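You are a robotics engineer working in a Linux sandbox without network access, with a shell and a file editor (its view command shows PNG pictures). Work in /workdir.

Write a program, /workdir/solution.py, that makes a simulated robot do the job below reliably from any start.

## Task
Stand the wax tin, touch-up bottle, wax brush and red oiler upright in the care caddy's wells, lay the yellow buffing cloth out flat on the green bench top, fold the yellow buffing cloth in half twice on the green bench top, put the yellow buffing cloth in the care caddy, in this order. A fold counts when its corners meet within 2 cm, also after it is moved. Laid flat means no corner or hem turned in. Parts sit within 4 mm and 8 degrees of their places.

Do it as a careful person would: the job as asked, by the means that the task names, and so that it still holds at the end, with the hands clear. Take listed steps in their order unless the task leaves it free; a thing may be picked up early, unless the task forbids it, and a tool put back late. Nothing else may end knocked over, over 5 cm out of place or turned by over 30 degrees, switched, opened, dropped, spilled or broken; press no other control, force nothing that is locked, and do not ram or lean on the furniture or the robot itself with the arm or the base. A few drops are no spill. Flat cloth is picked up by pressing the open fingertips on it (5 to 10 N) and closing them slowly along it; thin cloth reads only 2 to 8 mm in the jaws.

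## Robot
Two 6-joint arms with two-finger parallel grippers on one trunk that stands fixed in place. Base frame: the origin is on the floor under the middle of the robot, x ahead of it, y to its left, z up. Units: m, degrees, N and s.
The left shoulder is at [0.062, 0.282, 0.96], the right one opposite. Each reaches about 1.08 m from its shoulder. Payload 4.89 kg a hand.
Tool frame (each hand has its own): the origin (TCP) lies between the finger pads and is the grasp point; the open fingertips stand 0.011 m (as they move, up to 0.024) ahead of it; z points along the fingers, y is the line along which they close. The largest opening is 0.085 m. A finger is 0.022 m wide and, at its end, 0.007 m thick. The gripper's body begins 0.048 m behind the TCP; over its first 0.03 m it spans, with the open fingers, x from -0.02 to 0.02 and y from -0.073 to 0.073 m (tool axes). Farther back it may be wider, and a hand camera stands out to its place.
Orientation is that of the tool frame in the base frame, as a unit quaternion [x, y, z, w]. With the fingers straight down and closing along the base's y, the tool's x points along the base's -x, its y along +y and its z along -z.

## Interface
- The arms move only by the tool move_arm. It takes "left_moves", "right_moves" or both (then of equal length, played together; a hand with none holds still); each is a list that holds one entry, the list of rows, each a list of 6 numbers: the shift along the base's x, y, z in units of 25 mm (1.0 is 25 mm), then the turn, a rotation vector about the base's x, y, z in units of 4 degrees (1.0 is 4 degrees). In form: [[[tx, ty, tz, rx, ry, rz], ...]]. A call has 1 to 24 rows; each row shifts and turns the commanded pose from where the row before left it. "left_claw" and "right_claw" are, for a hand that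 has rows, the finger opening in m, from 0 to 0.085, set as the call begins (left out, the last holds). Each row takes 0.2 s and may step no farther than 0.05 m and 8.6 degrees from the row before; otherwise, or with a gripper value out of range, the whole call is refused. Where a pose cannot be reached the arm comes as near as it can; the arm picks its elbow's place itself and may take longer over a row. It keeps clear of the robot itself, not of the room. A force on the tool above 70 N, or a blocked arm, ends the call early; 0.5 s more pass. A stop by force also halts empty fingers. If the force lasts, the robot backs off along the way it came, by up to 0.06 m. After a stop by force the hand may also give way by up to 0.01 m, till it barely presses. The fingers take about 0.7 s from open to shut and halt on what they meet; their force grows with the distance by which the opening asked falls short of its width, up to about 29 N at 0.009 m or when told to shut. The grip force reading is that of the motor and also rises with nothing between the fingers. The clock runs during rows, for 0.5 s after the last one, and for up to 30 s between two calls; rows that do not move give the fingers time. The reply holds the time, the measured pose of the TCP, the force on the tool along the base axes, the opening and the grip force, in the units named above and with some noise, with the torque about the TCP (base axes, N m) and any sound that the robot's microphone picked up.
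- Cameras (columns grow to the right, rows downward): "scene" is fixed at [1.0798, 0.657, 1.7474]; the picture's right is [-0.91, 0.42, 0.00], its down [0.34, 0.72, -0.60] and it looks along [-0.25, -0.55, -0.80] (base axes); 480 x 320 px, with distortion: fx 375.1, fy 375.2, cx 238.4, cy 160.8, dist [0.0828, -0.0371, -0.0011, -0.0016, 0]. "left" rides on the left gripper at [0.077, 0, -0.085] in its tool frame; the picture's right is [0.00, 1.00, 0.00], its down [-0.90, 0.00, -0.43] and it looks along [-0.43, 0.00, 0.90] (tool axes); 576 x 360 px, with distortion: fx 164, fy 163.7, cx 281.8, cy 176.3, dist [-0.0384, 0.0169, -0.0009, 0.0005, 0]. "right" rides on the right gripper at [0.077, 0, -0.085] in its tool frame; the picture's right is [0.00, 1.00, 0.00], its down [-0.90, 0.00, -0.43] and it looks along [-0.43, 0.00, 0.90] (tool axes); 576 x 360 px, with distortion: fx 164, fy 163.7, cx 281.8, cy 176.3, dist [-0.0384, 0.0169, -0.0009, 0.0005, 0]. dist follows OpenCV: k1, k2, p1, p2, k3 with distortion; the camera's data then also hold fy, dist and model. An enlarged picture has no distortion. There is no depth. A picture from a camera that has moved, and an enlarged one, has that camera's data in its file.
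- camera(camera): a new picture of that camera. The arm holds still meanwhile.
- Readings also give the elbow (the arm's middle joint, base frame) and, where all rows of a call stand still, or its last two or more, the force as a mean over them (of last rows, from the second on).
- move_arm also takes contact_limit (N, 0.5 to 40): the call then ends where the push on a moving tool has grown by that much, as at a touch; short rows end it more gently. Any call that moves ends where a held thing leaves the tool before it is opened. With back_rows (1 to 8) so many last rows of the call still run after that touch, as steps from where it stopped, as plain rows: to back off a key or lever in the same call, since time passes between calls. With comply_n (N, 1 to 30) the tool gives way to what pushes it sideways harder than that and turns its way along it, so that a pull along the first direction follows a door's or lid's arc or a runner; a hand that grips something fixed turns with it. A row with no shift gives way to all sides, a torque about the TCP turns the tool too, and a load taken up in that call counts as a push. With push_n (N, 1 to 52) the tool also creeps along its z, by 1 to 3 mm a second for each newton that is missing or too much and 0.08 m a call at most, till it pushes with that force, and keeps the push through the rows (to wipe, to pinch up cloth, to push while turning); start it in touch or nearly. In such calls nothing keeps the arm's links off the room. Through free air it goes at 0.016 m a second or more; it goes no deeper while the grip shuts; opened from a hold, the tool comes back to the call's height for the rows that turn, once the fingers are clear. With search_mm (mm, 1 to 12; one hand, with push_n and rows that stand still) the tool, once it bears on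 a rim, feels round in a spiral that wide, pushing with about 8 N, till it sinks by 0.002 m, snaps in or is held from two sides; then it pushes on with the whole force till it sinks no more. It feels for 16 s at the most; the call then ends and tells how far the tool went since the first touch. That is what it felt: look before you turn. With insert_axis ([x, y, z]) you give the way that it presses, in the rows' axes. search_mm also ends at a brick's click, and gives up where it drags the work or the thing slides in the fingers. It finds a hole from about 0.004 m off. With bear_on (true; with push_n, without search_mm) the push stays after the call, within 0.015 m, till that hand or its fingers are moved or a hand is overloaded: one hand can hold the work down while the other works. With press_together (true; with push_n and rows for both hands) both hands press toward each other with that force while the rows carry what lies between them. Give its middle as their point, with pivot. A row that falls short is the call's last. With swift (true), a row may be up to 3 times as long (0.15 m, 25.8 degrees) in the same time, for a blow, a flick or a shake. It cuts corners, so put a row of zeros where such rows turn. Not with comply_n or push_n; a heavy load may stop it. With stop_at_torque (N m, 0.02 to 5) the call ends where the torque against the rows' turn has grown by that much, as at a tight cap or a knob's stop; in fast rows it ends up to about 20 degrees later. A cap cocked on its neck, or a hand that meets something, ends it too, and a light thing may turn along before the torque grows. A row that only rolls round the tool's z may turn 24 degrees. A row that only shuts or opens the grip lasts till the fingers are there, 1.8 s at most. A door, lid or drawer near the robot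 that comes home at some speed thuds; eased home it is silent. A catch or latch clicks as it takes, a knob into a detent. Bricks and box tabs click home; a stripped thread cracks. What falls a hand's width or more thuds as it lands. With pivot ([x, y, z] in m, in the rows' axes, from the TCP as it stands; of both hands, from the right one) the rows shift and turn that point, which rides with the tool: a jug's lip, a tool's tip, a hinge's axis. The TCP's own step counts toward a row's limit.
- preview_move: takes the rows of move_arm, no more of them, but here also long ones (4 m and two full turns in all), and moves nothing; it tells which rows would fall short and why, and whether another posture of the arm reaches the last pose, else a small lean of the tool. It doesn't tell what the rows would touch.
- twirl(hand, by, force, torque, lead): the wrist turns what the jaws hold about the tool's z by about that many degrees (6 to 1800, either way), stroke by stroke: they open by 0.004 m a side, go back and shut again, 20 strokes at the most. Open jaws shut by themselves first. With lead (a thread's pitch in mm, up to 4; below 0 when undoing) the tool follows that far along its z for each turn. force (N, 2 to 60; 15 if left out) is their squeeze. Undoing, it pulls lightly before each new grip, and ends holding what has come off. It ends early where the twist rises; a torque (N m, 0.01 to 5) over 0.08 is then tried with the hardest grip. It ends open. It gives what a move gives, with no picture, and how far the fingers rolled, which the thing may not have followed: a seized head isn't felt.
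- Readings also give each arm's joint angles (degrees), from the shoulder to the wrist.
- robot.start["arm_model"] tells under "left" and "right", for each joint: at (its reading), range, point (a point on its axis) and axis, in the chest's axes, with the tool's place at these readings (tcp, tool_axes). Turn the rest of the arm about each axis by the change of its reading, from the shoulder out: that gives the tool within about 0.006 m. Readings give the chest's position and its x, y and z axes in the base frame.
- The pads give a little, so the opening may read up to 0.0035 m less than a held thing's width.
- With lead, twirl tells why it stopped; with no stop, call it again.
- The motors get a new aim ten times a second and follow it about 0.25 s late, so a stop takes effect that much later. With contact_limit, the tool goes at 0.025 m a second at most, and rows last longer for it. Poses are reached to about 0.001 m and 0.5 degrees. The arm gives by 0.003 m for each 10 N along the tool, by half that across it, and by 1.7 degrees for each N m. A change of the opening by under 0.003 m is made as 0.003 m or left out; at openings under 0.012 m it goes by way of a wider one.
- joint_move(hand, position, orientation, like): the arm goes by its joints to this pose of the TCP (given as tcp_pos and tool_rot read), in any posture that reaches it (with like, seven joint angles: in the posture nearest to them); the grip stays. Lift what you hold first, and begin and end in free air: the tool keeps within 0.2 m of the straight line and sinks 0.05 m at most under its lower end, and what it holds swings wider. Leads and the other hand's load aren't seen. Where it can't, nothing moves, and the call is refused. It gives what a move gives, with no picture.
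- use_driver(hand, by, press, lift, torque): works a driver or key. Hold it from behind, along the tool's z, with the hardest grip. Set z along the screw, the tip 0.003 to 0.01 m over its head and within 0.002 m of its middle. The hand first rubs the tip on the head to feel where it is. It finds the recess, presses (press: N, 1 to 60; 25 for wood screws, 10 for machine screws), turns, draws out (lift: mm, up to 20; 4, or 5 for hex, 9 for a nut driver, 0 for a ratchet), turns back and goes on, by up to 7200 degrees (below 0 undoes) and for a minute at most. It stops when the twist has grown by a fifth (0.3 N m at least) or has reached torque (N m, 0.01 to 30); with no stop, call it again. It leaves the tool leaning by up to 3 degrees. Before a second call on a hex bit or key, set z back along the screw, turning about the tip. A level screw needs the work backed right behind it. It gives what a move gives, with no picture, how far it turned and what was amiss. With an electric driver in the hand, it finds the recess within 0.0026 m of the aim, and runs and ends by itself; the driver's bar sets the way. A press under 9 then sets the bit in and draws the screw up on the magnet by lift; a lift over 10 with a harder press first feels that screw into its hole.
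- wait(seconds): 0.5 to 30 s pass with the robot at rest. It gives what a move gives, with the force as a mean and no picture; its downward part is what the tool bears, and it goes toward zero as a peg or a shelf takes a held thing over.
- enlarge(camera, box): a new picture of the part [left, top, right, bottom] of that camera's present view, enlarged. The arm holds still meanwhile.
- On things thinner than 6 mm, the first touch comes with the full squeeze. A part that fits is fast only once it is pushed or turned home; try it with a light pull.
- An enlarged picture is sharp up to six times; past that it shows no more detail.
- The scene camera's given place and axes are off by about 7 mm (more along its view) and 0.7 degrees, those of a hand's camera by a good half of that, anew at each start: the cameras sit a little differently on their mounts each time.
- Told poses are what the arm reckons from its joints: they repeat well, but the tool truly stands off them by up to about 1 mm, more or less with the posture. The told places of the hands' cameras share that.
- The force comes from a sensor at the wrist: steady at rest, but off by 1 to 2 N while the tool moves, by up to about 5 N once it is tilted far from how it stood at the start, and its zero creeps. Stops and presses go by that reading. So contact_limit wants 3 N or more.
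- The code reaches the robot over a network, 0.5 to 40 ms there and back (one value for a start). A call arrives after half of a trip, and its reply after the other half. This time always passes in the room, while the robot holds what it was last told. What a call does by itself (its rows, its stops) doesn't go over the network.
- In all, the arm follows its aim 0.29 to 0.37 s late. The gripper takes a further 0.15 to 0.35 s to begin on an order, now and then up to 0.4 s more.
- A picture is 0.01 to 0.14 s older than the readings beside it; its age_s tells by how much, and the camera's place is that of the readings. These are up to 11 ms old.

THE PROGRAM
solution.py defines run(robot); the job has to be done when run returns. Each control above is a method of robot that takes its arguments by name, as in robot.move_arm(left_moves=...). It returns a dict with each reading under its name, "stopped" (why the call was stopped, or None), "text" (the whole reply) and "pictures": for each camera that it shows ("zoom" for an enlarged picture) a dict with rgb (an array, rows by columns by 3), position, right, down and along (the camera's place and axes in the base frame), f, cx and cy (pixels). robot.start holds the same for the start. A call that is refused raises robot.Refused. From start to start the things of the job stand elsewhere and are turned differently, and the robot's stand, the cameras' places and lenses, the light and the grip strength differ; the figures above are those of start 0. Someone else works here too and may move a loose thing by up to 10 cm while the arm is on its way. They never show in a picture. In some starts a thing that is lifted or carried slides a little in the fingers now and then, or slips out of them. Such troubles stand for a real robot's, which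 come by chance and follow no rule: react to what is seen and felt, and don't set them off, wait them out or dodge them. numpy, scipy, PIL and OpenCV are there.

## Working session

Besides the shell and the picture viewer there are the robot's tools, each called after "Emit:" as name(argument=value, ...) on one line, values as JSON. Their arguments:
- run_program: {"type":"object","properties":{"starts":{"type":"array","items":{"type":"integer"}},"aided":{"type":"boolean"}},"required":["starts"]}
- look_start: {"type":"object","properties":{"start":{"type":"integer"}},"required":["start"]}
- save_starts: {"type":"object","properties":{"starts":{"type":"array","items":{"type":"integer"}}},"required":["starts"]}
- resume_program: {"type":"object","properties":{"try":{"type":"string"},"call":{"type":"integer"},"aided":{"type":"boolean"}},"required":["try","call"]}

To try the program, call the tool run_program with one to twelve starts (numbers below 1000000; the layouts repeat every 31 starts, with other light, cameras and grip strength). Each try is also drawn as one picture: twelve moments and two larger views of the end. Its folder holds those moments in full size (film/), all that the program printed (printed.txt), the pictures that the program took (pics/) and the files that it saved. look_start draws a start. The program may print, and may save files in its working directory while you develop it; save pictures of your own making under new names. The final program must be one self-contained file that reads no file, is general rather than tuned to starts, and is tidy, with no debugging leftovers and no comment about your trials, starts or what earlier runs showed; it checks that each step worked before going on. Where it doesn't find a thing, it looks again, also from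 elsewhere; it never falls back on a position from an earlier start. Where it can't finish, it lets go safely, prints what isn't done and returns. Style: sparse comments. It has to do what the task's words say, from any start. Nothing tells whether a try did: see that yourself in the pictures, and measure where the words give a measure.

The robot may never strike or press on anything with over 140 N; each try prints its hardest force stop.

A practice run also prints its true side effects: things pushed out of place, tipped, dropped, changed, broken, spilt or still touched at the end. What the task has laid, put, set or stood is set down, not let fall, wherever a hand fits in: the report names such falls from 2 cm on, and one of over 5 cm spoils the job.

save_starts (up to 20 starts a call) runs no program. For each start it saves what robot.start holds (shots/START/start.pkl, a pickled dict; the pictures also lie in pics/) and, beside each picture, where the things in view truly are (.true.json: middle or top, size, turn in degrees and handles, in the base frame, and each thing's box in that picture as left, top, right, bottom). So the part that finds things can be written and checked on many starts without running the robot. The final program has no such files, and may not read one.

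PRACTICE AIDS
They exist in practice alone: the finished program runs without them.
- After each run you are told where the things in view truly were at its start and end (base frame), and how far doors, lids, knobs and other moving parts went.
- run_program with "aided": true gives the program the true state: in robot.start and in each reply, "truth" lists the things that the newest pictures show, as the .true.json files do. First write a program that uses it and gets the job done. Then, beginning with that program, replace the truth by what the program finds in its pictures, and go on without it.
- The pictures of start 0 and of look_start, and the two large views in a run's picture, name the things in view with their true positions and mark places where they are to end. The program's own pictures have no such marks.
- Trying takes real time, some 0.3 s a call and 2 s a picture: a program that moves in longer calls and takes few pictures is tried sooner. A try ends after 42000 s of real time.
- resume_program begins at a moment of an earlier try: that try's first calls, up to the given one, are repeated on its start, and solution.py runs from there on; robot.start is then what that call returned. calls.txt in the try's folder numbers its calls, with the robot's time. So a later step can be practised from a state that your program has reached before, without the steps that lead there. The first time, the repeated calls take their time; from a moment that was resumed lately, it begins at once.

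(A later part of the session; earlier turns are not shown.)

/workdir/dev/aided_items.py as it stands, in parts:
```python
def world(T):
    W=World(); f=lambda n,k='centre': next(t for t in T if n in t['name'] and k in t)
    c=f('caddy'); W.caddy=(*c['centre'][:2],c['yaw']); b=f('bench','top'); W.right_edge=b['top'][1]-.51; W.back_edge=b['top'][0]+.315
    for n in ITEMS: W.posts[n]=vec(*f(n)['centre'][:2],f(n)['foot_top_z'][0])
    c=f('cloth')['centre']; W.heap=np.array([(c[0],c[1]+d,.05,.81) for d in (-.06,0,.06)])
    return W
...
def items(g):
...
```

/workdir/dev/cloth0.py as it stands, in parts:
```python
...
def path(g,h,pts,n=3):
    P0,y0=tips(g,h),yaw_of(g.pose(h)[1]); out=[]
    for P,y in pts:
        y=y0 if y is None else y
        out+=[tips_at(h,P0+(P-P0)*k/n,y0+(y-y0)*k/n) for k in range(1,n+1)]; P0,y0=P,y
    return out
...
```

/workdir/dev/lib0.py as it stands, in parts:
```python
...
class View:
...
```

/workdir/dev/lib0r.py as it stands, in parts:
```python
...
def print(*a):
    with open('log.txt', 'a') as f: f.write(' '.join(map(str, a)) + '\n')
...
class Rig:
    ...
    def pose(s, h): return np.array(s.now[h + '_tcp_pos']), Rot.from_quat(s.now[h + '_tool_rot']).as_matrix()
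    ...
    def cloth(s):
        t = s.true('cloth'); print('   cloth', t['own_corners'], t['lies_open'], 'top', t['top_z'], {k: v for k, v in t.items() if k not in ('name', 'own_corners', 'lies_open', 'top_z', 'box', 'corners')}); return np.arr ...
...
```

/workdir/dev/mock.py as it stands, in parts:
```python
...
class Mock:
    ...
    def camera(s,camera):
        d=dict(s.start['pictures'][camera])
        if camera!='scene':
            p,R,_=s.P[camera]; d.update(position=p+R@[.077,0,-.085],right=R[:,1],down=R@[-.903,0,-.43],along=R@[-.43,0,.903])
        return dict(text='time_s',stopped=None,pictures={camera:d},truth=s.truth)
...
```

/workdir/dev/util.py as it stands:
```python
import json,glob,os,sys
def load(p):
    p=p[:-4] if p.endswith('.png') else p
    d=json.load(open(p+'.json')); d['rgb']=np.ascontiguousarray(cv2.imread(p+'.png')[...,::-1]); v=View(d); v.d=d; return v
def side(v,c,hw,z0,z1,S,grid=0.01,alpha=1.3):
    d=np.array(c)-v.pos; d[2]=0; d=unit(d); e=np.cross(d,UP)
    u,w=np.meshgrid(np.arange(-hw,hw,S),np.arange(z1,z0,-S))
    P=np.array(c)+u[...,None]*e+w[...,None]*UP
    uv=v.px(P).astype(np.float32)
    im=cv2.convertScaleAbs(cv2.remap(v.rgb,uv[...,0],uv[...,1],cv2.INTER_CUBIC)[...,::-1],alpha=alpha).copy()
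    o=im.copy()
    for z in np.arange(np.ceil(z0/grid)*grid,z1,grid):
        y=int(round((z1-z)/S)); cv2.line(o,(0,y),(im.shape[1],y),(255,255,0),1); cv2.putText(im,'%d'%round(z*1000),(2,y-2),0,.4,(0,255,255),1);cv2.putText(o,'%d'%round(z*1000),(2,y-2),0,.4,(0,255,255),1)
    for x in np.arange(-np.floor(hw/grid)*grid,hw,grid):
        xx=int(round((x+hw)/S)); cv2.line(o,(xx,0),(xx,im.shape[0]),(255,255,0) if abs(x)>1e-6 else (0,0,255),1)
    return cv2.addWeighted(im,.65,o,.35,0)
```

View /workdir/dev/m.png

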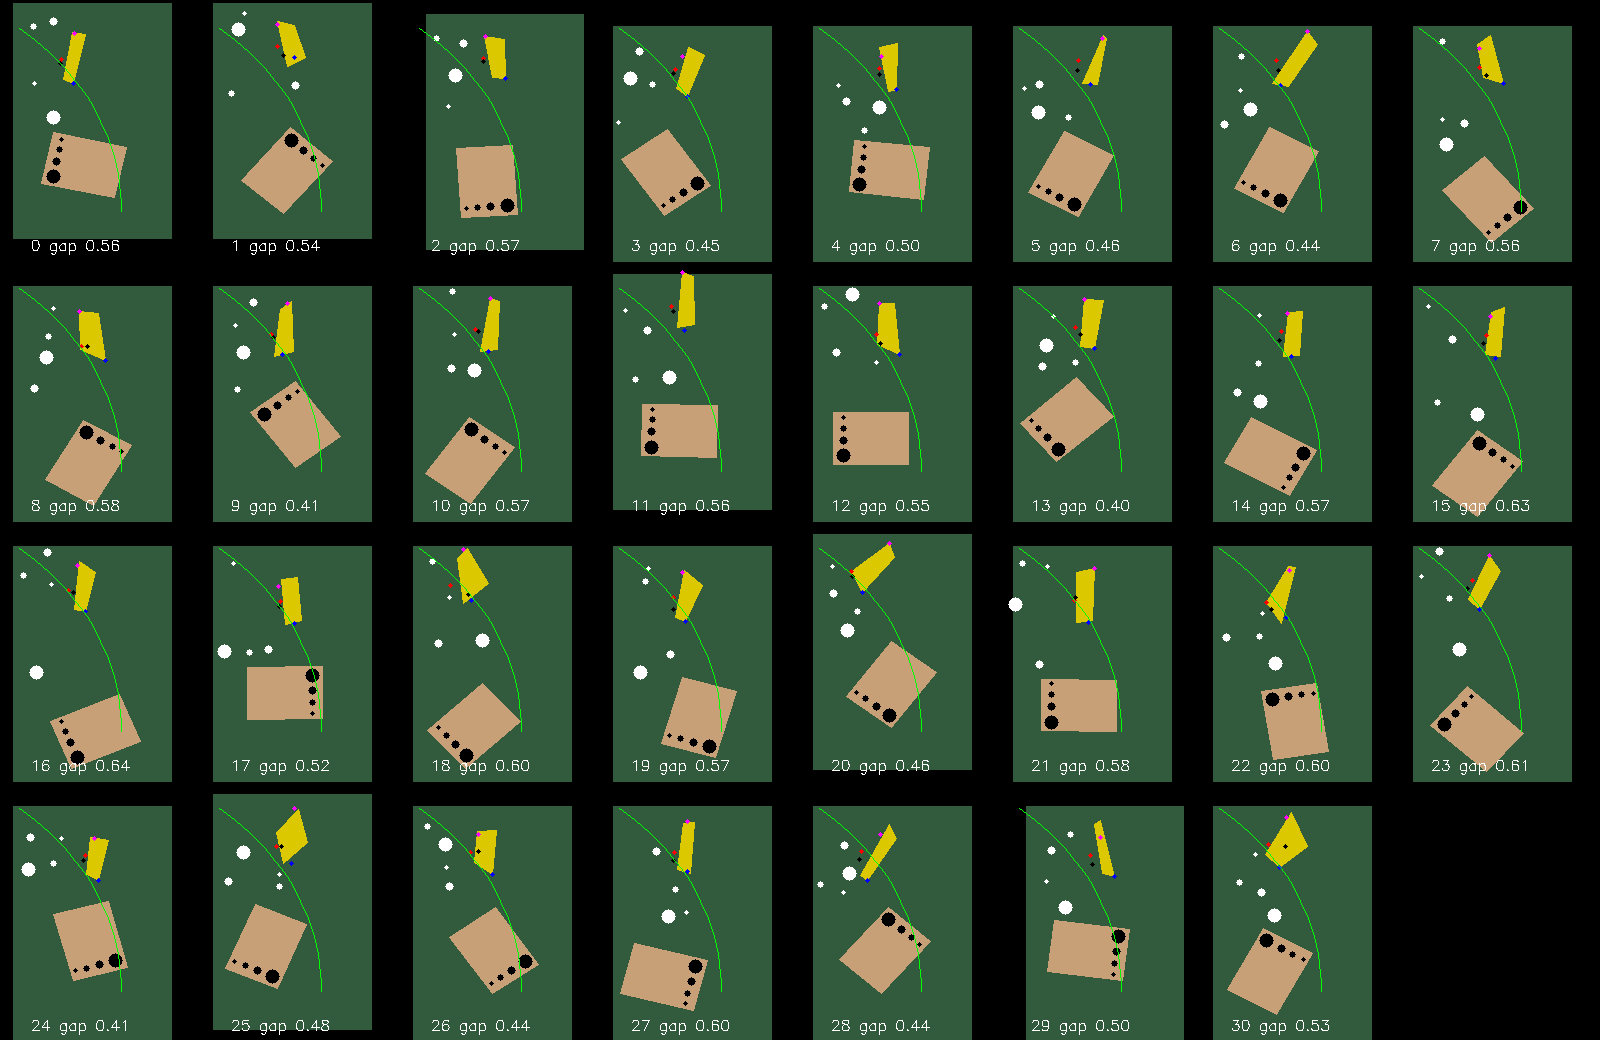

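```bash
cd /workdir && python3 - <<'E'
exec(open('dev/lib0.py').read());exec(open('dev/util.py').read())
import pickle
ims=[]
for s,h in ((0,'left'),(5,'right'),(12,'left'),(20,'right')):
    st=pickle.load(open(f'shots/{s}/start.pkl','rb')); d=st['pictures'][h]; v=View(d)
    p=np.array(st[h+'_tcp_pos']); R=Rot.from_quat(st[h+'_tool_rot']).as_matrix()
    print(s,h,((v.pos-p)@R).round(4),(v.R@R).round(3).tolist(),v.K[[0,1,0,1],[0,1,2,2]],v.dist,v.rgb.shape,st[h+'_grip_width'])
    ims.append(cv2.resize(cv2.convertScaleAbs(v.rgb[150:,80:500,::-1],alpha=1.8),None,fx=2,fy=2,interpolation=cv2.INTER_CUBIC))
cv2.imwrite('dev/m.png',np.vstack([np.hstack(ims[:2]),np.hstack(ims[2:])]))
E
```

```text
0 left [ 0.0778 -0.0002 -0.0844] [[-0.0, 1.0, 0.0], [-0.903, 0.0, -0.43], [-0.43, 0.0, 0.903]] [164.  163.7 281.8 176.3] [-0.0384  0.0169 -0.0009  0.0005  0.    ] (360, 576, 3) 0.0852
5 right [ 0.0771 -0.0004 -0.0837] [[0.001, 1.0, 0.0], [-0.903, 0.001, -0.429], [-0.429, -0.0, 0.903]] [164.  163.7 281.8 176.3] [-0.0384  0.0169 -0.0009  0.0005  0.    ] (360, 576, 3) 0.0851
12 left [ 0.0779  0.     -0.0845] [[0.001, 1.0, 0.0], [-0.902, 0.001, -0.431], [-0.431, 0.0, 0.902]] [164.  163.7 281.8 176.3] [-0.0384  0.0169 -0.0009  0.0005  0.    ] (360, 576, 3) 0.0851
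20 right [ 0.077  -0.0004 -0.0837] [[-0.001, 1.0, 0.001], [-0.902, -0.001, -0.431], [-0.431, -0.001, 0.902]] [164.  163.7 281.8 176.3] [-0.0384  0.0169 -0.0009  0.0005  0.    ] (360, 576, 3) 0.0851
```

View /workdir/dev/m.png

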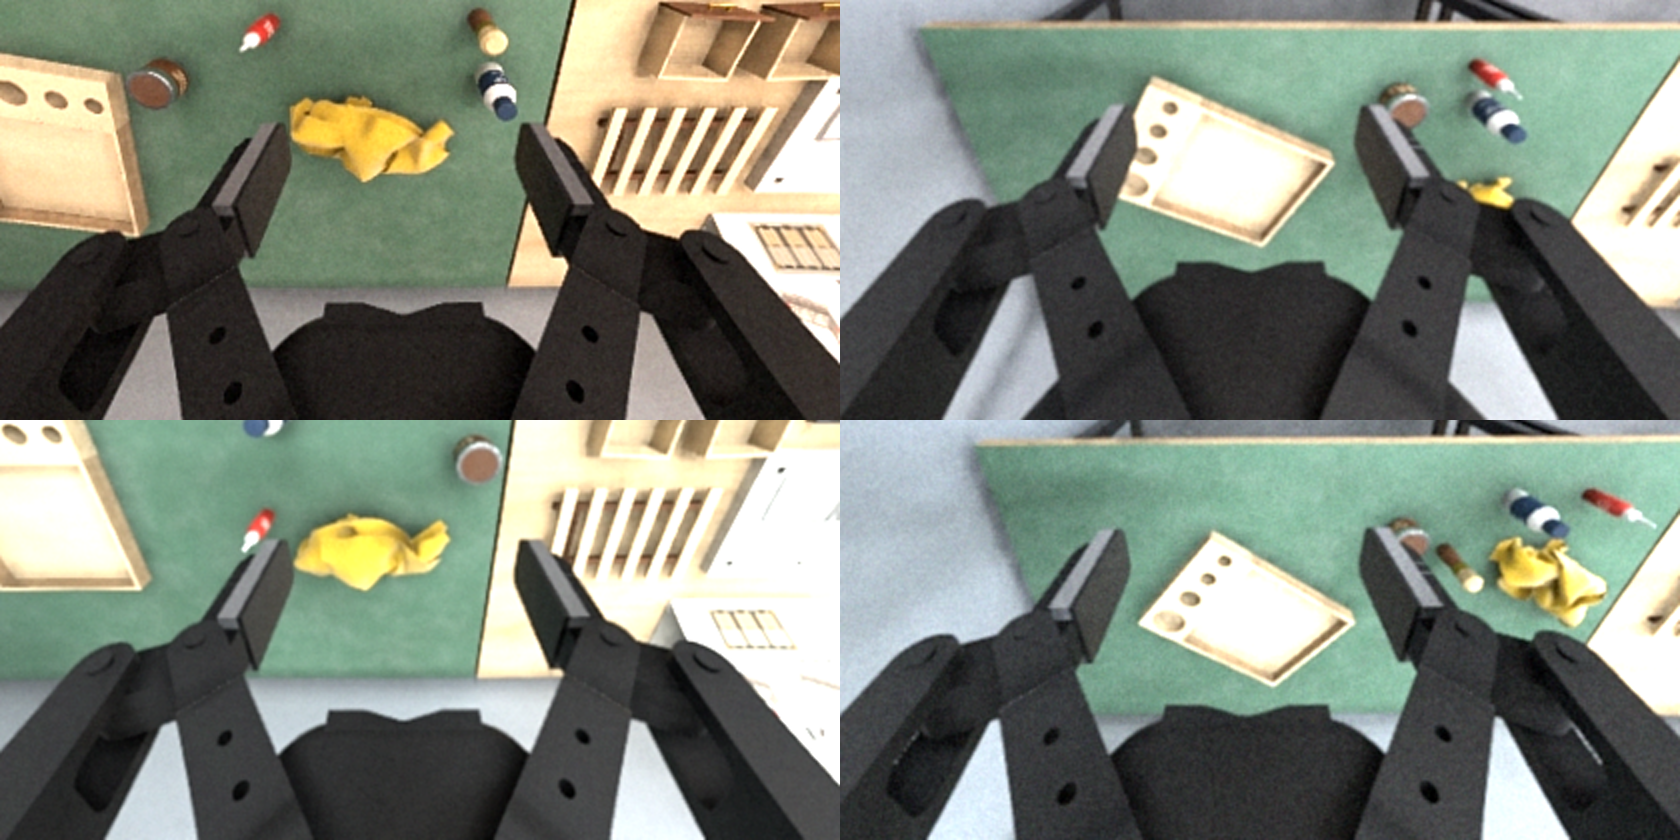

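```bash
mkdir -p /workdir/src && cd /workdir && cat > src/a_base.py <<'E'
"""Fill the care caddy: stand four items in its wells, then spread, fold and stow the cloth."""
import cv2
import numpy as np
from scipy.optimize import minimize
from scipy.spatial.transform import Rotation

BENCH_Z = 0.74
RIM_Z, FLOOR_Z = BENCH_Z + 0.026, BENCH_Z + 0.006
UP = np.array([0., 0., 1.])
SIDE = {'left': 1, 'right': -1}
OTHER = {'left': 'right', 'right': 'left'}


class Trouble(Exception):
    """A step did not go as planned."""


# ---------------------------------------------------------------- geometry

def vec(*a):
    return np.array(a, float)


def norm(v):
    return np.linalg.norm(v, axis=-1)


def unit(v):
    return v / (norm(v)[..., None] + 1e-12)


def heading(deg):
    a = np.radians(deg)
    return np.stack([np.cos(a), np.sin(a), 0 * a], -1)


def azimuth(v):
    return float(np.degrees(np.arctan2(v[1], v[0])))


def angle(a, b):
    return np.degrees(np.arccos(np.clip((unit(a) * unit(b)).sum(-1), -1, 1)))


def wrap(a, period=360.):
    return (a + period / 2) % period - period / 2


def turn(axis, deg):
    return Rotation.from_rotvec(unit(axis) * np.radians(deg)).as_matrix()


def above(p, height):
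    return vec(p[0], p[1], BENCH_Z + height)


def grid(*axes):
    return np.stack(np.meshgrid(*axes, indexing='ij'), -1)


def span(reach, step):
    n = int(round(reach / step))
    return np.arange(-n, n + 1) * step


def cube(centre, *half):
    return centre + grid(*[(-h, h) for h in half]).reshape(-1, 3)


def tool(yaw=0., lean=0., toward=None):
    """Fingers down with the camera behind heading yaw, then leant to point toward a heading."""
    toward = yaw if toward is None else toward
    return turn(heading(toward - 90), lean) @ turn(UP, yaw) @ np.diag([-1., 1., -1.])
E
cat > src/c_view.py <<'E'


# ---------------------------------------------------------------- pictures

class View:
    """A picture with its camera model."""

    def __init__(self, data):
        self.rgb = data['rgb']
        self.pos = np.array(data['position'], float)
        self.axes = np.array([data['right'], data['down'], data['along']], float)
        self.focal = vec(data['f'], data.get('fy', data['f']))
        self.centre = vec(data['cx'], data['cy'])
        self.dist = np.array(data.get('dist', np.zeros(5)), float)
        self.size = np.array(self.rgb.shape[1::-1])

    def corrected(self, mount):
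        """Apply a mounting error, given as shift and turn in the camera's own axes."""
        self.pos = self.pos + mount[:3] @ self.axes
        self.axes = Rotation.from_rotvec(mount[3:]).as_matrix().T @ self.axes
        return self

    def px(self, points):
        c = (points - self.pos) @ self.axes.T
        depth = np.maximum(c[..., 2], 1e-3)
        x, y = np.clip(c[..., 0] / depth, -3, 3), np.clip(c[..., 1] / depth, -3, 3)
        k1, k2, p1, p2, _ = self.dist
        rr = np.minimum(x * x + y * y, 2 * ((self.size / self.focal / 2) ** 2).sum())
        gain = 1 + rr * (k1 + rr * k2)
        uv = np.stack([x * gain + 2 * p1 * x * y + p2 * (rr + 2 * x * x),
                       y * gain + 2 * p2 * x * y + p1 * (rr + 2 * y * y)], -1)
        return np.where(c[..., 2:] > 1e-3, uv * self.focal + self.centre, -1e4)

    def ray(self, uv):
        K = np.array([[self.focal[0], 0, self.centre[0]], [0, self.focal[1], self.centre[1]], [0, 0, 1]])
        xy = cv2.undistortPoints(np.asarray(uv, float).reshape(-1, 1, 2), K, self.dist)[:, 0]
        return unit(np.c_[xy, np.ones(len(xy))] @ self.axes)

    def on(self, uv, z):
        d = self.ray(uv)
        return self.pos + d * (z - self.pos[2]) / np.minimum(d[:, 2:], -0.05)

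    def logs(self, blur=1.):
        return np.log(cv2.GaussianBlur(self.rgb.astype(np.float32), (0, 0), blur) + 4)


def sample(image, uv, outside=0.):
    """Bilinear lookup of an image at an array of pixel positions."""
    flat = uv.reshape(-1, 2).astype(np.float32)
    padded = np.resize(flat, (-(-len(flat) // 1024), 1024, 2))
    values = cv2.remap(image, padded, None, cv2.INTER_LINEAR, borderValue=(outside,) * 4)
    return values.reshape(-1, *image.shape[2:])[:len(flat)].reshape(uv.shape[:-1] + image.shape[2:])


def segment(a, b, n):
    return np.asarray(a) + np.linspace(0.1, 0.9, n)[:, None] * (np.asarray(b) - a)


def image_normals(view, points, tangents):
    t = unit(view.px(points + 1e-4 * tangents) - view.px(points))
    return np.stack([t[:, 1], -t[:, 0]], -1)


def pad_edges(opening):
    """Points and tangents on the outline of both finger pads, in tool axes, dark side to the left."""
    y, z = opening / 2, tip(opening)
    corners = np.array([(.011, y + .007, z - .004), (.011, y + .007, z), (.011, y, z), (-.011, y, z),
                        (-.011, y, z - .035)])
    points, tangents = [], []
    for s in (1, -1):
        for a, b, n in zip(corners * (1, s, 1), corners[1:] * (1, s, 1), (2, 8, 12, 16)):
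            points.append(segment(a, b, n))
            tangents.append(np.tile(unit(b - a) * s, (n, 1)))
    return np.vstack(points), np.vstack(tangents)


def mount_error(view, pose, opening):
    """Find how a hand camera really sits from where it shows the open finger pads."""
    p, R = pose
    points, tangents = pad_edges(opening)
    points = p + points @ R.T
    normals = image_normals(view, points, tangents @ R.T)
    pixel = view.focal[0] / 164

    def contrast(shifts, roll, grey, width):
        moved = view.pos + (points - view.pos - shifts[..., None, :] @ view.axes) @ turn(view.axes[2], roll)
        uv = view.px(moved)
        step = sample(grey, uv - normals * width) - sample(grey, uv + normals * width)
        return np.clip(step, -.2, .8).mean(-1)

    shifts = grid(*[span(.009, .00075)] * 3).reshape(-1, 3)
    start = shifts[np.argmax(contrast(shifts, 0, view.logs(.7 * pixel).mean(2), 1.5 * pixel))]
    grey = cv2.GaussianBlur(view.rgb.astype(np.float32).mean(2), (0, 0), .8)
    grey /= 2 * np.median(grey)
    best = minimize(lambda x: .002 * x[3] ** 2 - contrast(x[:3] / 1000, x[3], grey, 1.), np.r_[start * 1000, 0],
                    method='Powell', options=dict(xtol=.02, ftol=1e-4))
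    return np.r_[best.x[:3] / 1000, 0, 0, np.radians(best.x[3])], -best.fun
E
cat > dev/t9.py <<'E'
import pickle,json
exec(open('src/a_base.py').read())
def tip(opening): return 0.024 - 0.057 + np.sqrt(0.057 ** 2 - (opening / 2 - 0.006) ** 2)
exec(open('src/c_view.py').read())
print(tip(.085)); M=[]; ims=[]
for s in range(31):
    st=pickle.load(open(f'shots/{s}/start.pkl','rb'))
    for h in SIDE:
        v=View(st['pictures'][h]); pose=np.array(st[h+'_tcp_pos']),Rotation.from_quat(st[h+'_tool_rot']).as_matrix()
        m,q=mount_error(v,pose,.085); M.append(np.r_[m[:3]*1000,np.degrees(m[5]),q])
        if s in (0,5,12):
            v.corrected(m); uv=v.px(pose[0]+pad_edges(.085)[0]@pose[1].T); S=7
            im=cv2.resize(cv2.convertScaleAbs(v.rgb[...,::-1],alpha=1.8),None,fx=S,fy=S,interpolation=cv2.INTER_CUBIC)
            for u in (uv+.5)*S-.5: cv2.circle(im,tuple(u.round().astype(int)),2,(0,0,255),-1)
            ims.append(np.hstack([im[195*S:275*S,185*S:235*S],im[195*S:275*S,330*S:380*S]])[::1])
M=np.array(M); print(M.mean(0).round(2),M.std(0).round(2),M.min(0).round(2),M.max(0).round(2))
cv2.imwrite('dev/m.png',cv2.resize(np.vstack([np.hstack(ims[:3]),np.hstack(ims[3:])]),None,fx=.75,fy=.75,interpolation=cv2.INTER_AREA))
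E
time python3 dev/t9.py
```

```text
0.010780703511935483
[-0.06  0.53  0.9  -0.01  0.17] [2.6  2.34 4.77 0.25 0.04] [-8.04 -3.93 -9.78 -1.17  0.09] [ 4.85  6.26 11.85  0.53  0.25]
real	0m9.039s
user	0m8.417s
sys	0m1.108s
```

View /workdir/dev/m.png

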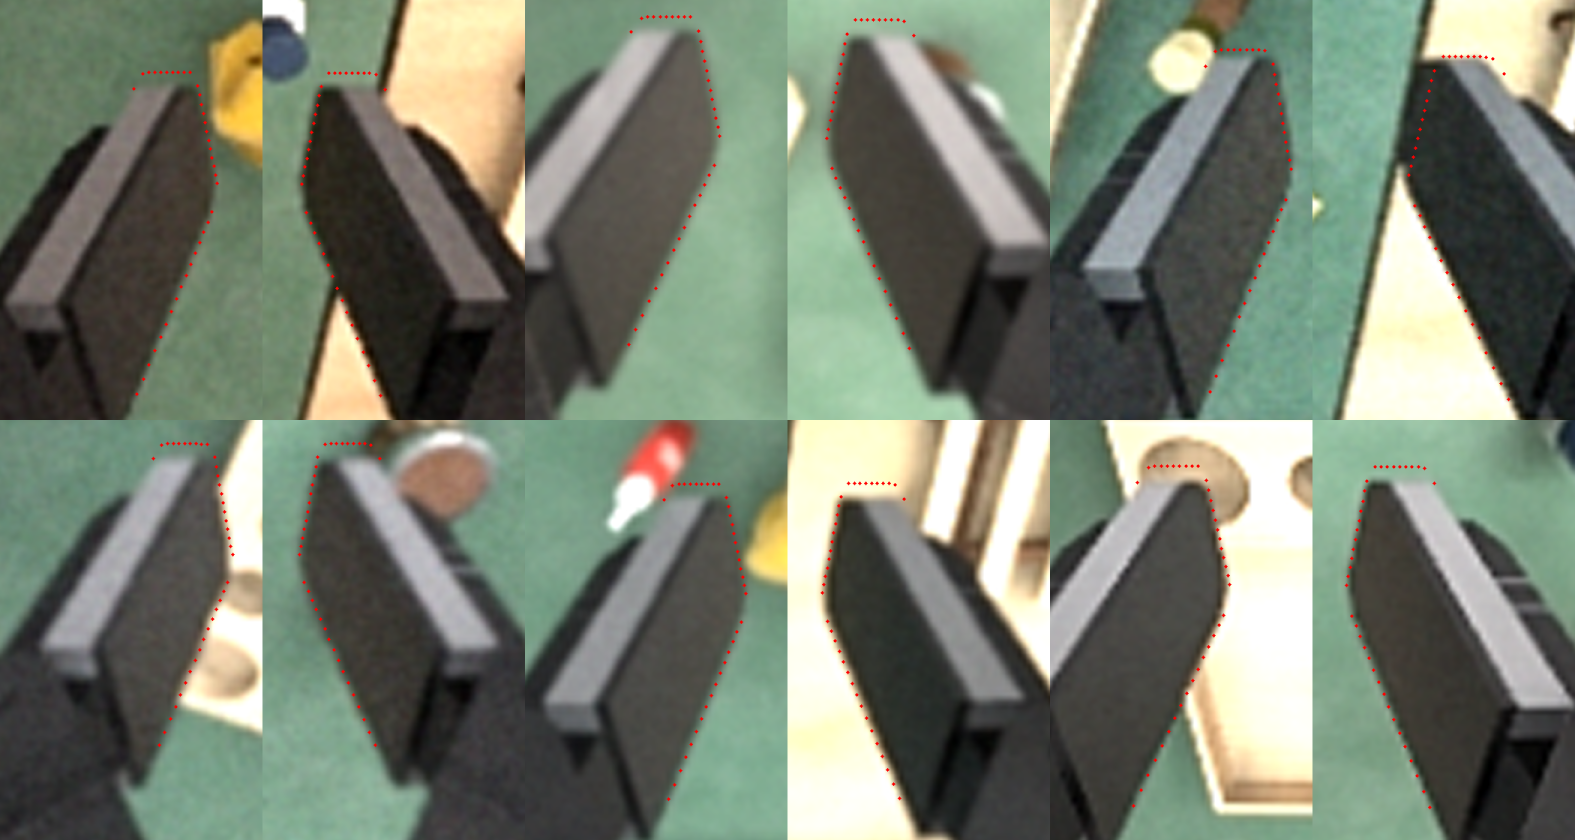

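```bash
cd /workdir && cat > dev/t10.py <<'E'
import pickle,json
exec(open('src/a_base.py').read())
def tip(opening): return .011
exec(open('src/c_view.py').read())
D=[]
for s in range(31):
    st=pickle.load(open(f'shots/{s}/start.pkl','rb'))
    for h in SIDE: D.append((st['pictures'][h],(np.array(st[h+'_tcp_pos']),Rotation.from_quat(st[h+'_tool_rot']).as_matrix())))
for w in (.011,.0105,.010,.0095,.009):
    def pad_edges(opening):
        y, z = opening / 2, tip(opening)
        corners = np.array([(w, y + .0065, z - .004), (w, y + .0065, z), (w, y, z), (-w, y, z), (-w, y, z - .035)])
        points, tangents = [], []
        for s in (1, -1):
            for a, b, n in zip(corners * (1, s, 1), corners[1:] * (1, s, 1), (2, 12, 16, 12)):
                points.append(segment(a, b, n)); tangents.append(np.tile(unit(b - a) * s, (n, 1)))
        return np.vstack(points), np.vstack(tangents)
    M=[]
    for d,pose in D:
        m,q=mount_error(View(d),pose,.085); M.append(np.r_[m[:3]*1000,np.degrees(m[5]),q])
    M=np.array(M); print(w,M.mean(0).round(3),M.std(0).round(2),M.min(0).round(1),M.max(0).round(1))
# mean picture, aligned on the estimates
S=8; acc=0
for (d,pose),m in zip(D,M):
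    v=View(d); v0=View(d); v.corrected(np.r_[m[:3]/1000,0,0,np.radians(m[3])])
    uv=grid(np.arange(200,275,1/S),np.arange(185,245,1/S))[...,::-1]; P=v0.pos+v0.ray(uv)*.118
    acc=acc+sample(v.rgb.astype(np.float32),v.px(P)).reshape(*uv.shape[:2],3)/62
im=cv2.convertScaleAbs(acc[...,::-1],alpha=2).copy(); w=.011
for u in (v0.px(pose[0]+pad_edges(.085)[0]@pose[1].T)-(185,200))*S: cv2.circle(im,tuple(u.round().astype(int)),1,(0,0,255),-1)
cv2.imwrite('dev/m.png',im)
E
time python3 dev/t10.py; python3 - <<'E'
import cv2
a=cv2.imread('/workdir/dev/m.png'); b=cv2.convertScaleAbs(cv2.imread('/workdir/runs/010_start0/pics/081_zoom.png')[170:358,100:230],alpha=2.2); b=cv2.resize(b,(415,600),interpolation=cv2.INTER_CUBIC)
import numpy as np; cv2.imwrite('/workdir/dev/m.png',np.hstack([a,b]))
E
```

```text
0.011 [-0.201 -0.198  0.287  0.122  0.156] [2.78 2.58 4.46 0.45 0.04] [-8.6 -6.1 -9.6 -0.9  0.1] [ 4.9  5.9 10.3  1.8  0.2]
0.0105 [-0.077 -0.341  0.431  0.049  0.168] [2.56 2.4  4.66 0.26 0.04] [-7.1 -5.3 -9.9 -0.6  0.1] [ 4.7  5.4 11.5  0.8  0.3]
0.01 [ 0.002 -0.379  0.219  0.065  0.178] [2.5  2.42 4.59 0.3  0.05] [ -6.2  -5.3 -10.3  -0.6   0.1] [ 4.9  5.6 11.1  1.   0.3]
0.0095 [ 0.09  -0.264  0.207  0.01   0.184] [2.38 2.5  4.87 0.23 0.04] [ -6.1  -5.4 -10.7  -0.7   0.1] [ 4.9  6.9 11.8  0.5  0.3]
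0.009 [ 0.096 -0.261 -0.155  0.011  0.181] [2.38 2.52 4.93 0.26 0.04] [ -5.9  -5.1 -11.6  -0.7   0.1] [ 4.9  6.6 11.6  0.6  0.3]
real	0m45.129s
user	0m45.198s
sys	0m4.454s
```

View /workdir/dev/m.png

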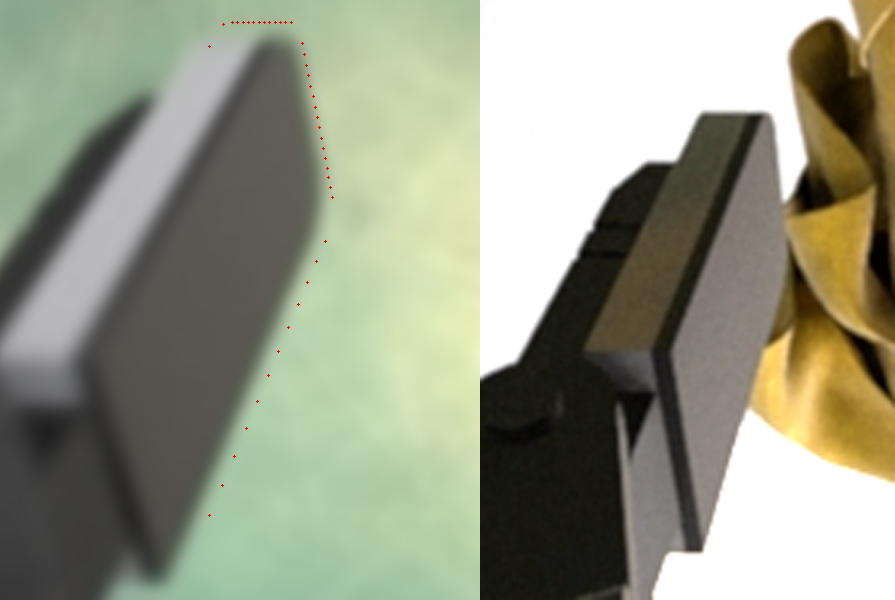

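```bash
cd /workdir && python3 - <<'E'
s=open('src/c_view.py').read()
s=s.replace("""    corners = np.array([(.011, y + .007, z - .004), (.011, y + .007, z), (.011, y, z), (-.011, y, z),
                        (-.011, y, z - .035)])""","""    x = .0095
    corners = np.array([(x, y + .0065, z - .004), (x, y + .0065, z), (x, y, z), (-x, y, z), (-x, y, z - .035)])""").replace("(2, 8, 12, 16)","(2, 12, 16, 12)")
open('src/c_view.py','w').write(s)
E
cat > src/b_arm.py <<'E'


# ---------------------------------------------------------------- arm model

JOINT_RANGE = vec([-164, 164], [-89, 106], [0, 158], [-60, 267], [16, 164], [-170, 170])


def shoulder(hand):
    return vec(0.06, SIDE[hand] * 0.42, 0.96)


def tip(opening):
    """How far the fingertips stand ahead of the TCP."""
    return np.sqrt(0.057 ** 2 - (opening / 2 - 0.006) ** 2) - 0.033


def cross(a, b):
    return vec(a[1] * b[2] - a[2] * b[1], a[2] * b[0] - a[0] * b[2], a[0] * b[1] - a[1] * b[0])


def joints(hand, pose):
    """Joint angles of the elbow-up posture, the left arm mirrored; None if out of reach."""
    p, R = pose
    mirror = vec(1, -SIDE[hand], 1)
    z, x = R[:, 2] * mirror, R[:, 0] * mirror
    wrist = (p - shoulder(hand)) * mirror - 0.2421 * z
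    radius = np.hypot(wrist[0], wrist[1])
    if radius < 0.15:
        return None
    q1 = azimuth(wrist) - np.degrees(np.arcsin(0.134 / radius))
    out, across = heading(q1), heading(q1 + 90)
    link = unit(cross(z, across))
    u, h = (wrist - 0.1 * link) @ out, (wrist - 0.1 * link)[2]
    c = (u * u + h * h - 0.425 ** 2 - 0.392 ** 2) / (2 * 0.425 * 0.392)
    if abs(c) > 1:
        return None
    q3 = np.arccos(c)
    q2 = np.arctan2(u, h) - np.arctan2(0.392 * np.sin(q3), 0.425 + 0.392 * c)
    q4 = q2 + q3 + np.arctan2(link[2], link @ out)
    q5 = np.arccos(np.clip(z @ across, -1, 1))
    q6 = np.arctan2(cross(x, link) @ z, -link @ x)
    return np.r_[q1, np.degrees([q2, q3, q4, q5, q6])]


def reachable(hand, pose, bend=16., slack=0.):
    q = joints(hand, pose)
    return q is not None and q[2] > bend and bool(
        np.all((q > JOINT_RANGE[:, 0] - slack) & (q < JOINT_RANGE[:, 1] + slack)))


def radial(hand, p):
    """The heading of the arm's plane when the hand is over p."""
    d = (p - shoulder(hand))[:2]
    return azimuth(d) + SIDE[hand] * np.degrees(np.arcsin(0.134 / max(norm(d), 0.2)))


def attitude(hand, pose):
    """Yaw, unwrapped to the wrist's range, and the lean as a level vector."""
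    p, R = pose
    lean, toward = angle(R[:, 2], -UP), azimuth(R[:, 2])
    yaw = azimuth(turn(heading(toward - 90), -lean) @ R[:, 1]) - 90
    middle = radial(hand, p - 0.2421 * R[:, 2])
    return middle + wrap(yaw - middle), lean * heading(toward)


def blend(hand, a, b, steps):
    """Poses from a to b: the fingertips go straight and the wrist never winds past its end."""
    (yaw0, lean0), (yaw1, lean1) = attitude(hand, a), attitude(hand, b)
    start, end = a[0] + .02 * a[1][:, 2], b[0] + .02 * b[1][:, 2]
    upright = norm(a[1][2] - b[1][2]) < .03
    poses = []
    for t in np.arange(1, steps + 1) / steps:
        if upright:
            lean = turn(UP, t * (yaw1 - yaw0)) @ ((1 - t) * lean0 + t * turn(UP, yaw0 - yaw1) @ lean1)
        else:
            lean = (1 - t) * lean0 + t * lean1
        R = tool(yaw0 + t * (yaw1 - yaw0), norm(lean), azimuth(lean))
        poses.append((start + t * (end - start) - .02 * R[:, 2], R))
    return poses


def shifted(pose, by):
    return pose[0] + by, pose[1]


def pointing(hand, point, yaw, least=0):
    """The least leant pose that brings the shut fingertips to a point."""
    for lean in range(least, 80, 2):
        R = tool(yaw, lean, radial(hand, point))
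        pose = point - tip(0) * R[:, 2], R
        if reachable(hand, pose, 24):
            return pose
    raise Trouble(f'the {hand} hand cannot reach {point.round(2)}')


def hand_balls(opening):
    """Balls (x, y, z, radius) that cover the gripper, its camera and the wrist, in tool axes."""
    y, z = opening / 2, tip(opening)
    balls = [(0, 0, -.075, .03), (0, 0, -.12, .04), (0, 0, -.18, .04), (0, 0, -.25, .05),
             (.082, 0, -.096, .021), (-.042, 0, -.097, .026)]
    for s in (-1, 1):
        balls += [(0, s * (.035 + y * .6), -.045, .016), (0, s * .058, -.07, .018)]
        for x in (-1, 1):
            balls += [(x * .0075, s * (y + .0035), z - .0035, .0035), (x * .008, s * (y + .022), z - .053, .011)]
            balls += [(x * .004, s * (y + .007), z - back, .008) for back in (.013, .025, .037)]
    return np.array(balls)


def arm_balls(hand, pose, opening):
    balls = hand_balls(opening)
    balls[:, :3] = pose[0] + balls[:, :3] @ pose[1].T
    q = joints(hand, pose)
    if q is None:
        return balls
    out, across = heading(-SIDE[hand] * q[0]), heading(-SIDE[hand] * (q[0] + 90))
    upper, fore = np.radians([q[1], q[1] + q[2]])
    elbow = shoulder(hand) + .425 * (np.sin(upper) * out + np.cos(upper) * UP)
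    wrist = elbow + .392 * (np.sin(fore) * out + np.cos(fore) * UP)
    links = [(*(elbow + k * (wrist - elbow)), .045) for k in (.2, .4, .6, .8)]
    links += [(*(wrist + k * across), .048) for k in (-.02, .06, .14)]
    return np.vstack([balls, links, (*elbow, .07)])


def gap(a, b):
    return (norm(a[:, None, :3] - b[:, :3]) - a[:, 3:] - b[:, 3]).min()
E
cat > src/d_rig.py <<'E'


# ---------------------------------------------------------------- the room and the robot

CADDY_HALF = vec(.112, .15)
WELL_ROW, TRAY_ROW, TRAY_HALF = .11, -.038, .106


def in_caddy(caddy, u, w, z):
    return vec(caddy[0], caddy[1], z) + u * heading(caddy[2]) + w * heading(caddy[2] + 90)


class World:
    """What is known of the bench, the caddy (x, y, yaw) and the things that stand about."""

    def __init__(self):
        self.front, self.back, self.right, self.left = .5, 1.2, -.6, .6
        self.caddy = None
        self.posts = {}

    def caddy_distance(self, points):
        d = points - in_caddy(self.caddy, 0, 0, 0)
        local = np.stack([d @ heading(self.caddy[2]), d @ heading(self.caddy[2] + 90)], -1)
        return (np.abs(local) - CADDY_HALF).max(-1)

    def clearance(self, balls, skip=()):
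        """Least distance of the balls from the room; fingertips may touch the bench."""
        P, r = balls[:, :3], balls[:, 3]
        finger = r < .01

        def solid(sideways, top):
            over = P[:, 2] - top
            return np.where((sideways > 0) & (over > 0), np.hypot(sideways, over), np.maximum(sideways, over))

        beside = self.front - P[:, 0]
        distances = [P[:, 1] - self.right + .03, self.back - P[:, 0], solid(beside, BENCH_Z - .02 * finger),
                     solid(np.maximum(beside, self.left + .08 - P[:, 1]), BENCH_Z + .07)]
        if self.caddy is not None and 'caddy' not in skip:
            distances.append(solid(self.caddy_distance(P), RIM_Z - .008 * finger))
        for name, posts in self.posts.items():
            if name not in skip:
                distances += [solid(norm(P[:, :2] - (x, y)) - radius, top) for x, y, radius, top in posts]
        return (np.array(distances) - r).min()


class Rig:
    """The robot, with every path checked before it is run and every arrival after."""

    def __init__(self, robot):
        self.robot, self.now = robot, robot.start
        self.world = World()
        self.mount = {name: np.zeros(6) for name in ('scene', 'left', 'right')}
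        self.lens = robot.start['pictures']

    def call(self, control, **arguments):
        try:
            reply = getattr(self.robot, control)(**arguments)
        except self.robot.Refused as refusal:
            raise Trouble(f'{control} was refused: {refusal}')
        if 'left_tcp_pos' in reply:
            self.now = reply
        trace(self, control, reply)  #DEV
        return reply

    def pose(self, hand):
        return np.array(self.now[hand + '_tcp_pos']), Rotation.from_quat(self.now[hand + '_tool_rot']).as_matrix()

    def width(self, hand):
        return self.now[hand + '_grip_width']

    def tips(self, hand):
        p, R = self.pose(hand)
        return p + tip(self.width(hand)) * R[:, 2]

    def yaw(self, hand):
        return attitude(hand, self.pose(hand))[0]

    def track(self, paths, speed):
        """Cut the legs of the hands' paths into rows that the robot accepts."""
        track = {hand: [self.pose(hand)] for hand in paths}
        for leg in range(max(map(len, paths.values()))):
            goals = {hand: path[min(leg, len(path) - 1)] for hand, path in paths.items()}
            steps = 1
            while True:
                poses = {hand: [track[hand][-1]] + blend(hand, track[hand][-1], goals[hand], steps) for hand in paths}
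                rows = np.vstack([self.rows(p) for p in poses.values()])
                excess = max(norm(rows[:, :3]).max() * .125 / speed, norm(rows[:, 3:]).max() / 2.1)
                if excess <= 1 and (steps > 1 or excess < .9):
                    break
                steps = max(steps + 1, int(steps * excess))
            for hand in paths:
                track[hand] += poses[hand][1:]
        return track

    @staticmethod
    def rows(poses):
        return np.array([np.r_[(q - p) / .025, Rotation.from_matrix(Q @ R.T).as_rotvec(degrees=True) / 4]
                         for (p, R), (q, Q) in zip(poses, poses[1:])])

    def fault(self, track, claw=None, skip=()):
        """Why a track must not be run, or None. It may start closer to things than it may come."""
        opening = {hand: max(self.width(hand), (claw or {}).get(hand, 0)) for hand in SIDE}
        balls = {hand: arm_balls(hand, self.pose(hand), opening[hand]) for hand in SIDE}
        least_gap = min(.012, gap(*balls.values()) - .003)
        least = {hand: min(.001, self.world.clearance(balls[hand], skip) - .002) for hand in track}
        for poses in list(zip(*track.values()))[1:]:
            for hand, pose in zip(track, poses):
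                if not reachable(hand, pose, 4, 4):
                    return f'the {hand} hand would leave its reach at {pose[0].round(2)}'
                balls[hand] = arm_balls(hand, pose, opening[hand])
                if self.world.clearance(balls[hand], skip) < least[hand]:
                    return f'the {hand} arm would touch something at {pose[0].round(2)}'
            if gap(*balls.values()) < least_gap:
                return f'the arms would meet at {poses[0][0].round(2)}'

    def move(self, paths, speed=.24, claw=None, rest=0, skip=(), touch=None):
        """Run paths (lists of poses). With touch, stop at that force and tell whether it came."""
        track = self.track(paths, speed)
        fault = self.fault(track, claw, skip)
        if fault:
            raise Trouble(fault)
        rows = {hand: self.rows(poses).tolist() + [[0.] * 6] * rest for hand, poses in track.items()}
        options = {hand + '_claw': float(opening) for hand, opening in (claw or {}).items()}
        if touch:
            options['contact_limit'] = touch
        for first in range(0, len(next(iter(rows.values()))), 24):
            moves = {hand + '_moves': [rows[hand][first:first + 24]] for hand in rows}
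            stopped = self.call('move_arm', **moves, **options)['stopped']
            if stopped and touch and 'as much as was asked' in stopped:
                return True
            if stopped:
                raise Trouble(stopped)
            for hand, poses in track.items():
                p, R = poses[min(first + 24, len(poses) - 1)]
                if norm(self.pose(hand)[0] - p) > .012 or np.trace(self.pose(hand)[1] @ R.T) < 2.99:
                    raise Trouble(f'the {hand} hand did not arrive')
        return False

    def still(self, claw, rows=2, **options):
        """Set the fingers while the hands stay where they are."""
        for hand, opening in claw.items():
            options.update({hand + '_moves': [[[0.] * 6] * rows], hand + '_claw': float(opening)})
        return self.call('move_arm', **options)

    def rise(self, hands, height, **options):
        """Draw the fingertips straight up to a height over the bench."""
        paths = {}
        for hand in hands:
            goal = above(self.tips(hand), height)
            if goal[2] > self.tips(hand)[2] + .004:
                pose = shifted(self.pose(hand), goal - self.tips(hand))
                paths[hand] = [pose if reachable(hand, pose) else pointing(hand, goal, self.yaw(hand))]
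        if paths:
            self.move(paths, **options)

    def picture(self, camera, points=None):
        """A picture of the whole view, or enlarged to the given points."""
        if points is None:
            return View(self.call('camera', camera=camera)['pictures'][camera]).corrected(self.mount[camera])
        whole = View(self.lens[camera])
        if camera != 'scene':
            p, R = self.pose(camera)
            whole.pos, whole.axes = p + R @ (.077, 0, -.085), vec((0, 1, 0), (-.903, 0, -.43), (-.43, 0, .903)) @ R.T
        uv = whole.corrected(self.mount[camera]).px(points)
        low = np.clip(np.floor(uv.min(0)), 0, whole.size - 24)
        high = np.clip(np.ceil(uv.max(0)), low + 24, whole.size)
        reply = self.call('enlarge', camera=camera, box=[int(n) for n in (*low, *high)])
        return View(reply['pictures']['zoom']).corrected(self.mount[camera])

    def calibrate(self, hand):
        p, R = self.pose(hand)
        self.mount[hand] = np.zeros(6)
        view = self.picture(hand, p + cube(vec(0, 0, -.006), .026, .062, .02) @ R.T)
        self.mount[hand], contrast = mount_error(view, (p, R), min(self.width(hand), .085))
        note('mount', hand, (self.mount[hand] * 1000).round(1), round(contrast, 2))  #DEV
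        return contrast > .1

    def park(self, *hands):
        self.rise(hands, .14)
        for hand in hands:
            spot = vec(.47, .56, 1.02) if hand == 'left' else vec(.52, -.36, 1.02)
            self.move({hand: [pointing(hand, spot, 0)]}, claw={hand: .085})
E
grep -h "stopped in" runs/010_start*/log.txt runs/008*/log.txt | cut -c1-200 | sort | uniq -c | sort -rn | head -5; grep -n "touch" dev/lib0r.py | cut -c1-250
```

```text
     46    ! move_arm stopped in row 1 (right hand): touch
     18    ! move_arm stopped in row 1 (left hand): touch
      4    ! move_arm stopped in row 2 (left hand): touch
      3    ! move_arm stopped in row 2 (right hand): touch
      1    ! move_arm the right tool went since the first touch: [0.0009, -0.0032, -0.0158] | stopped in row 5 (right hand): it sank and bears again, or is held from two sides; the commanded pose is now the m
68:        extra = [l.replace('the force on the tool changed by as much as was asked; the commanded pose now lies on the row\'s line, as far along as the tool got','touch') for l in r['text'].split('\n') if not l.startswith(('time_s', 'left_', 'right
```

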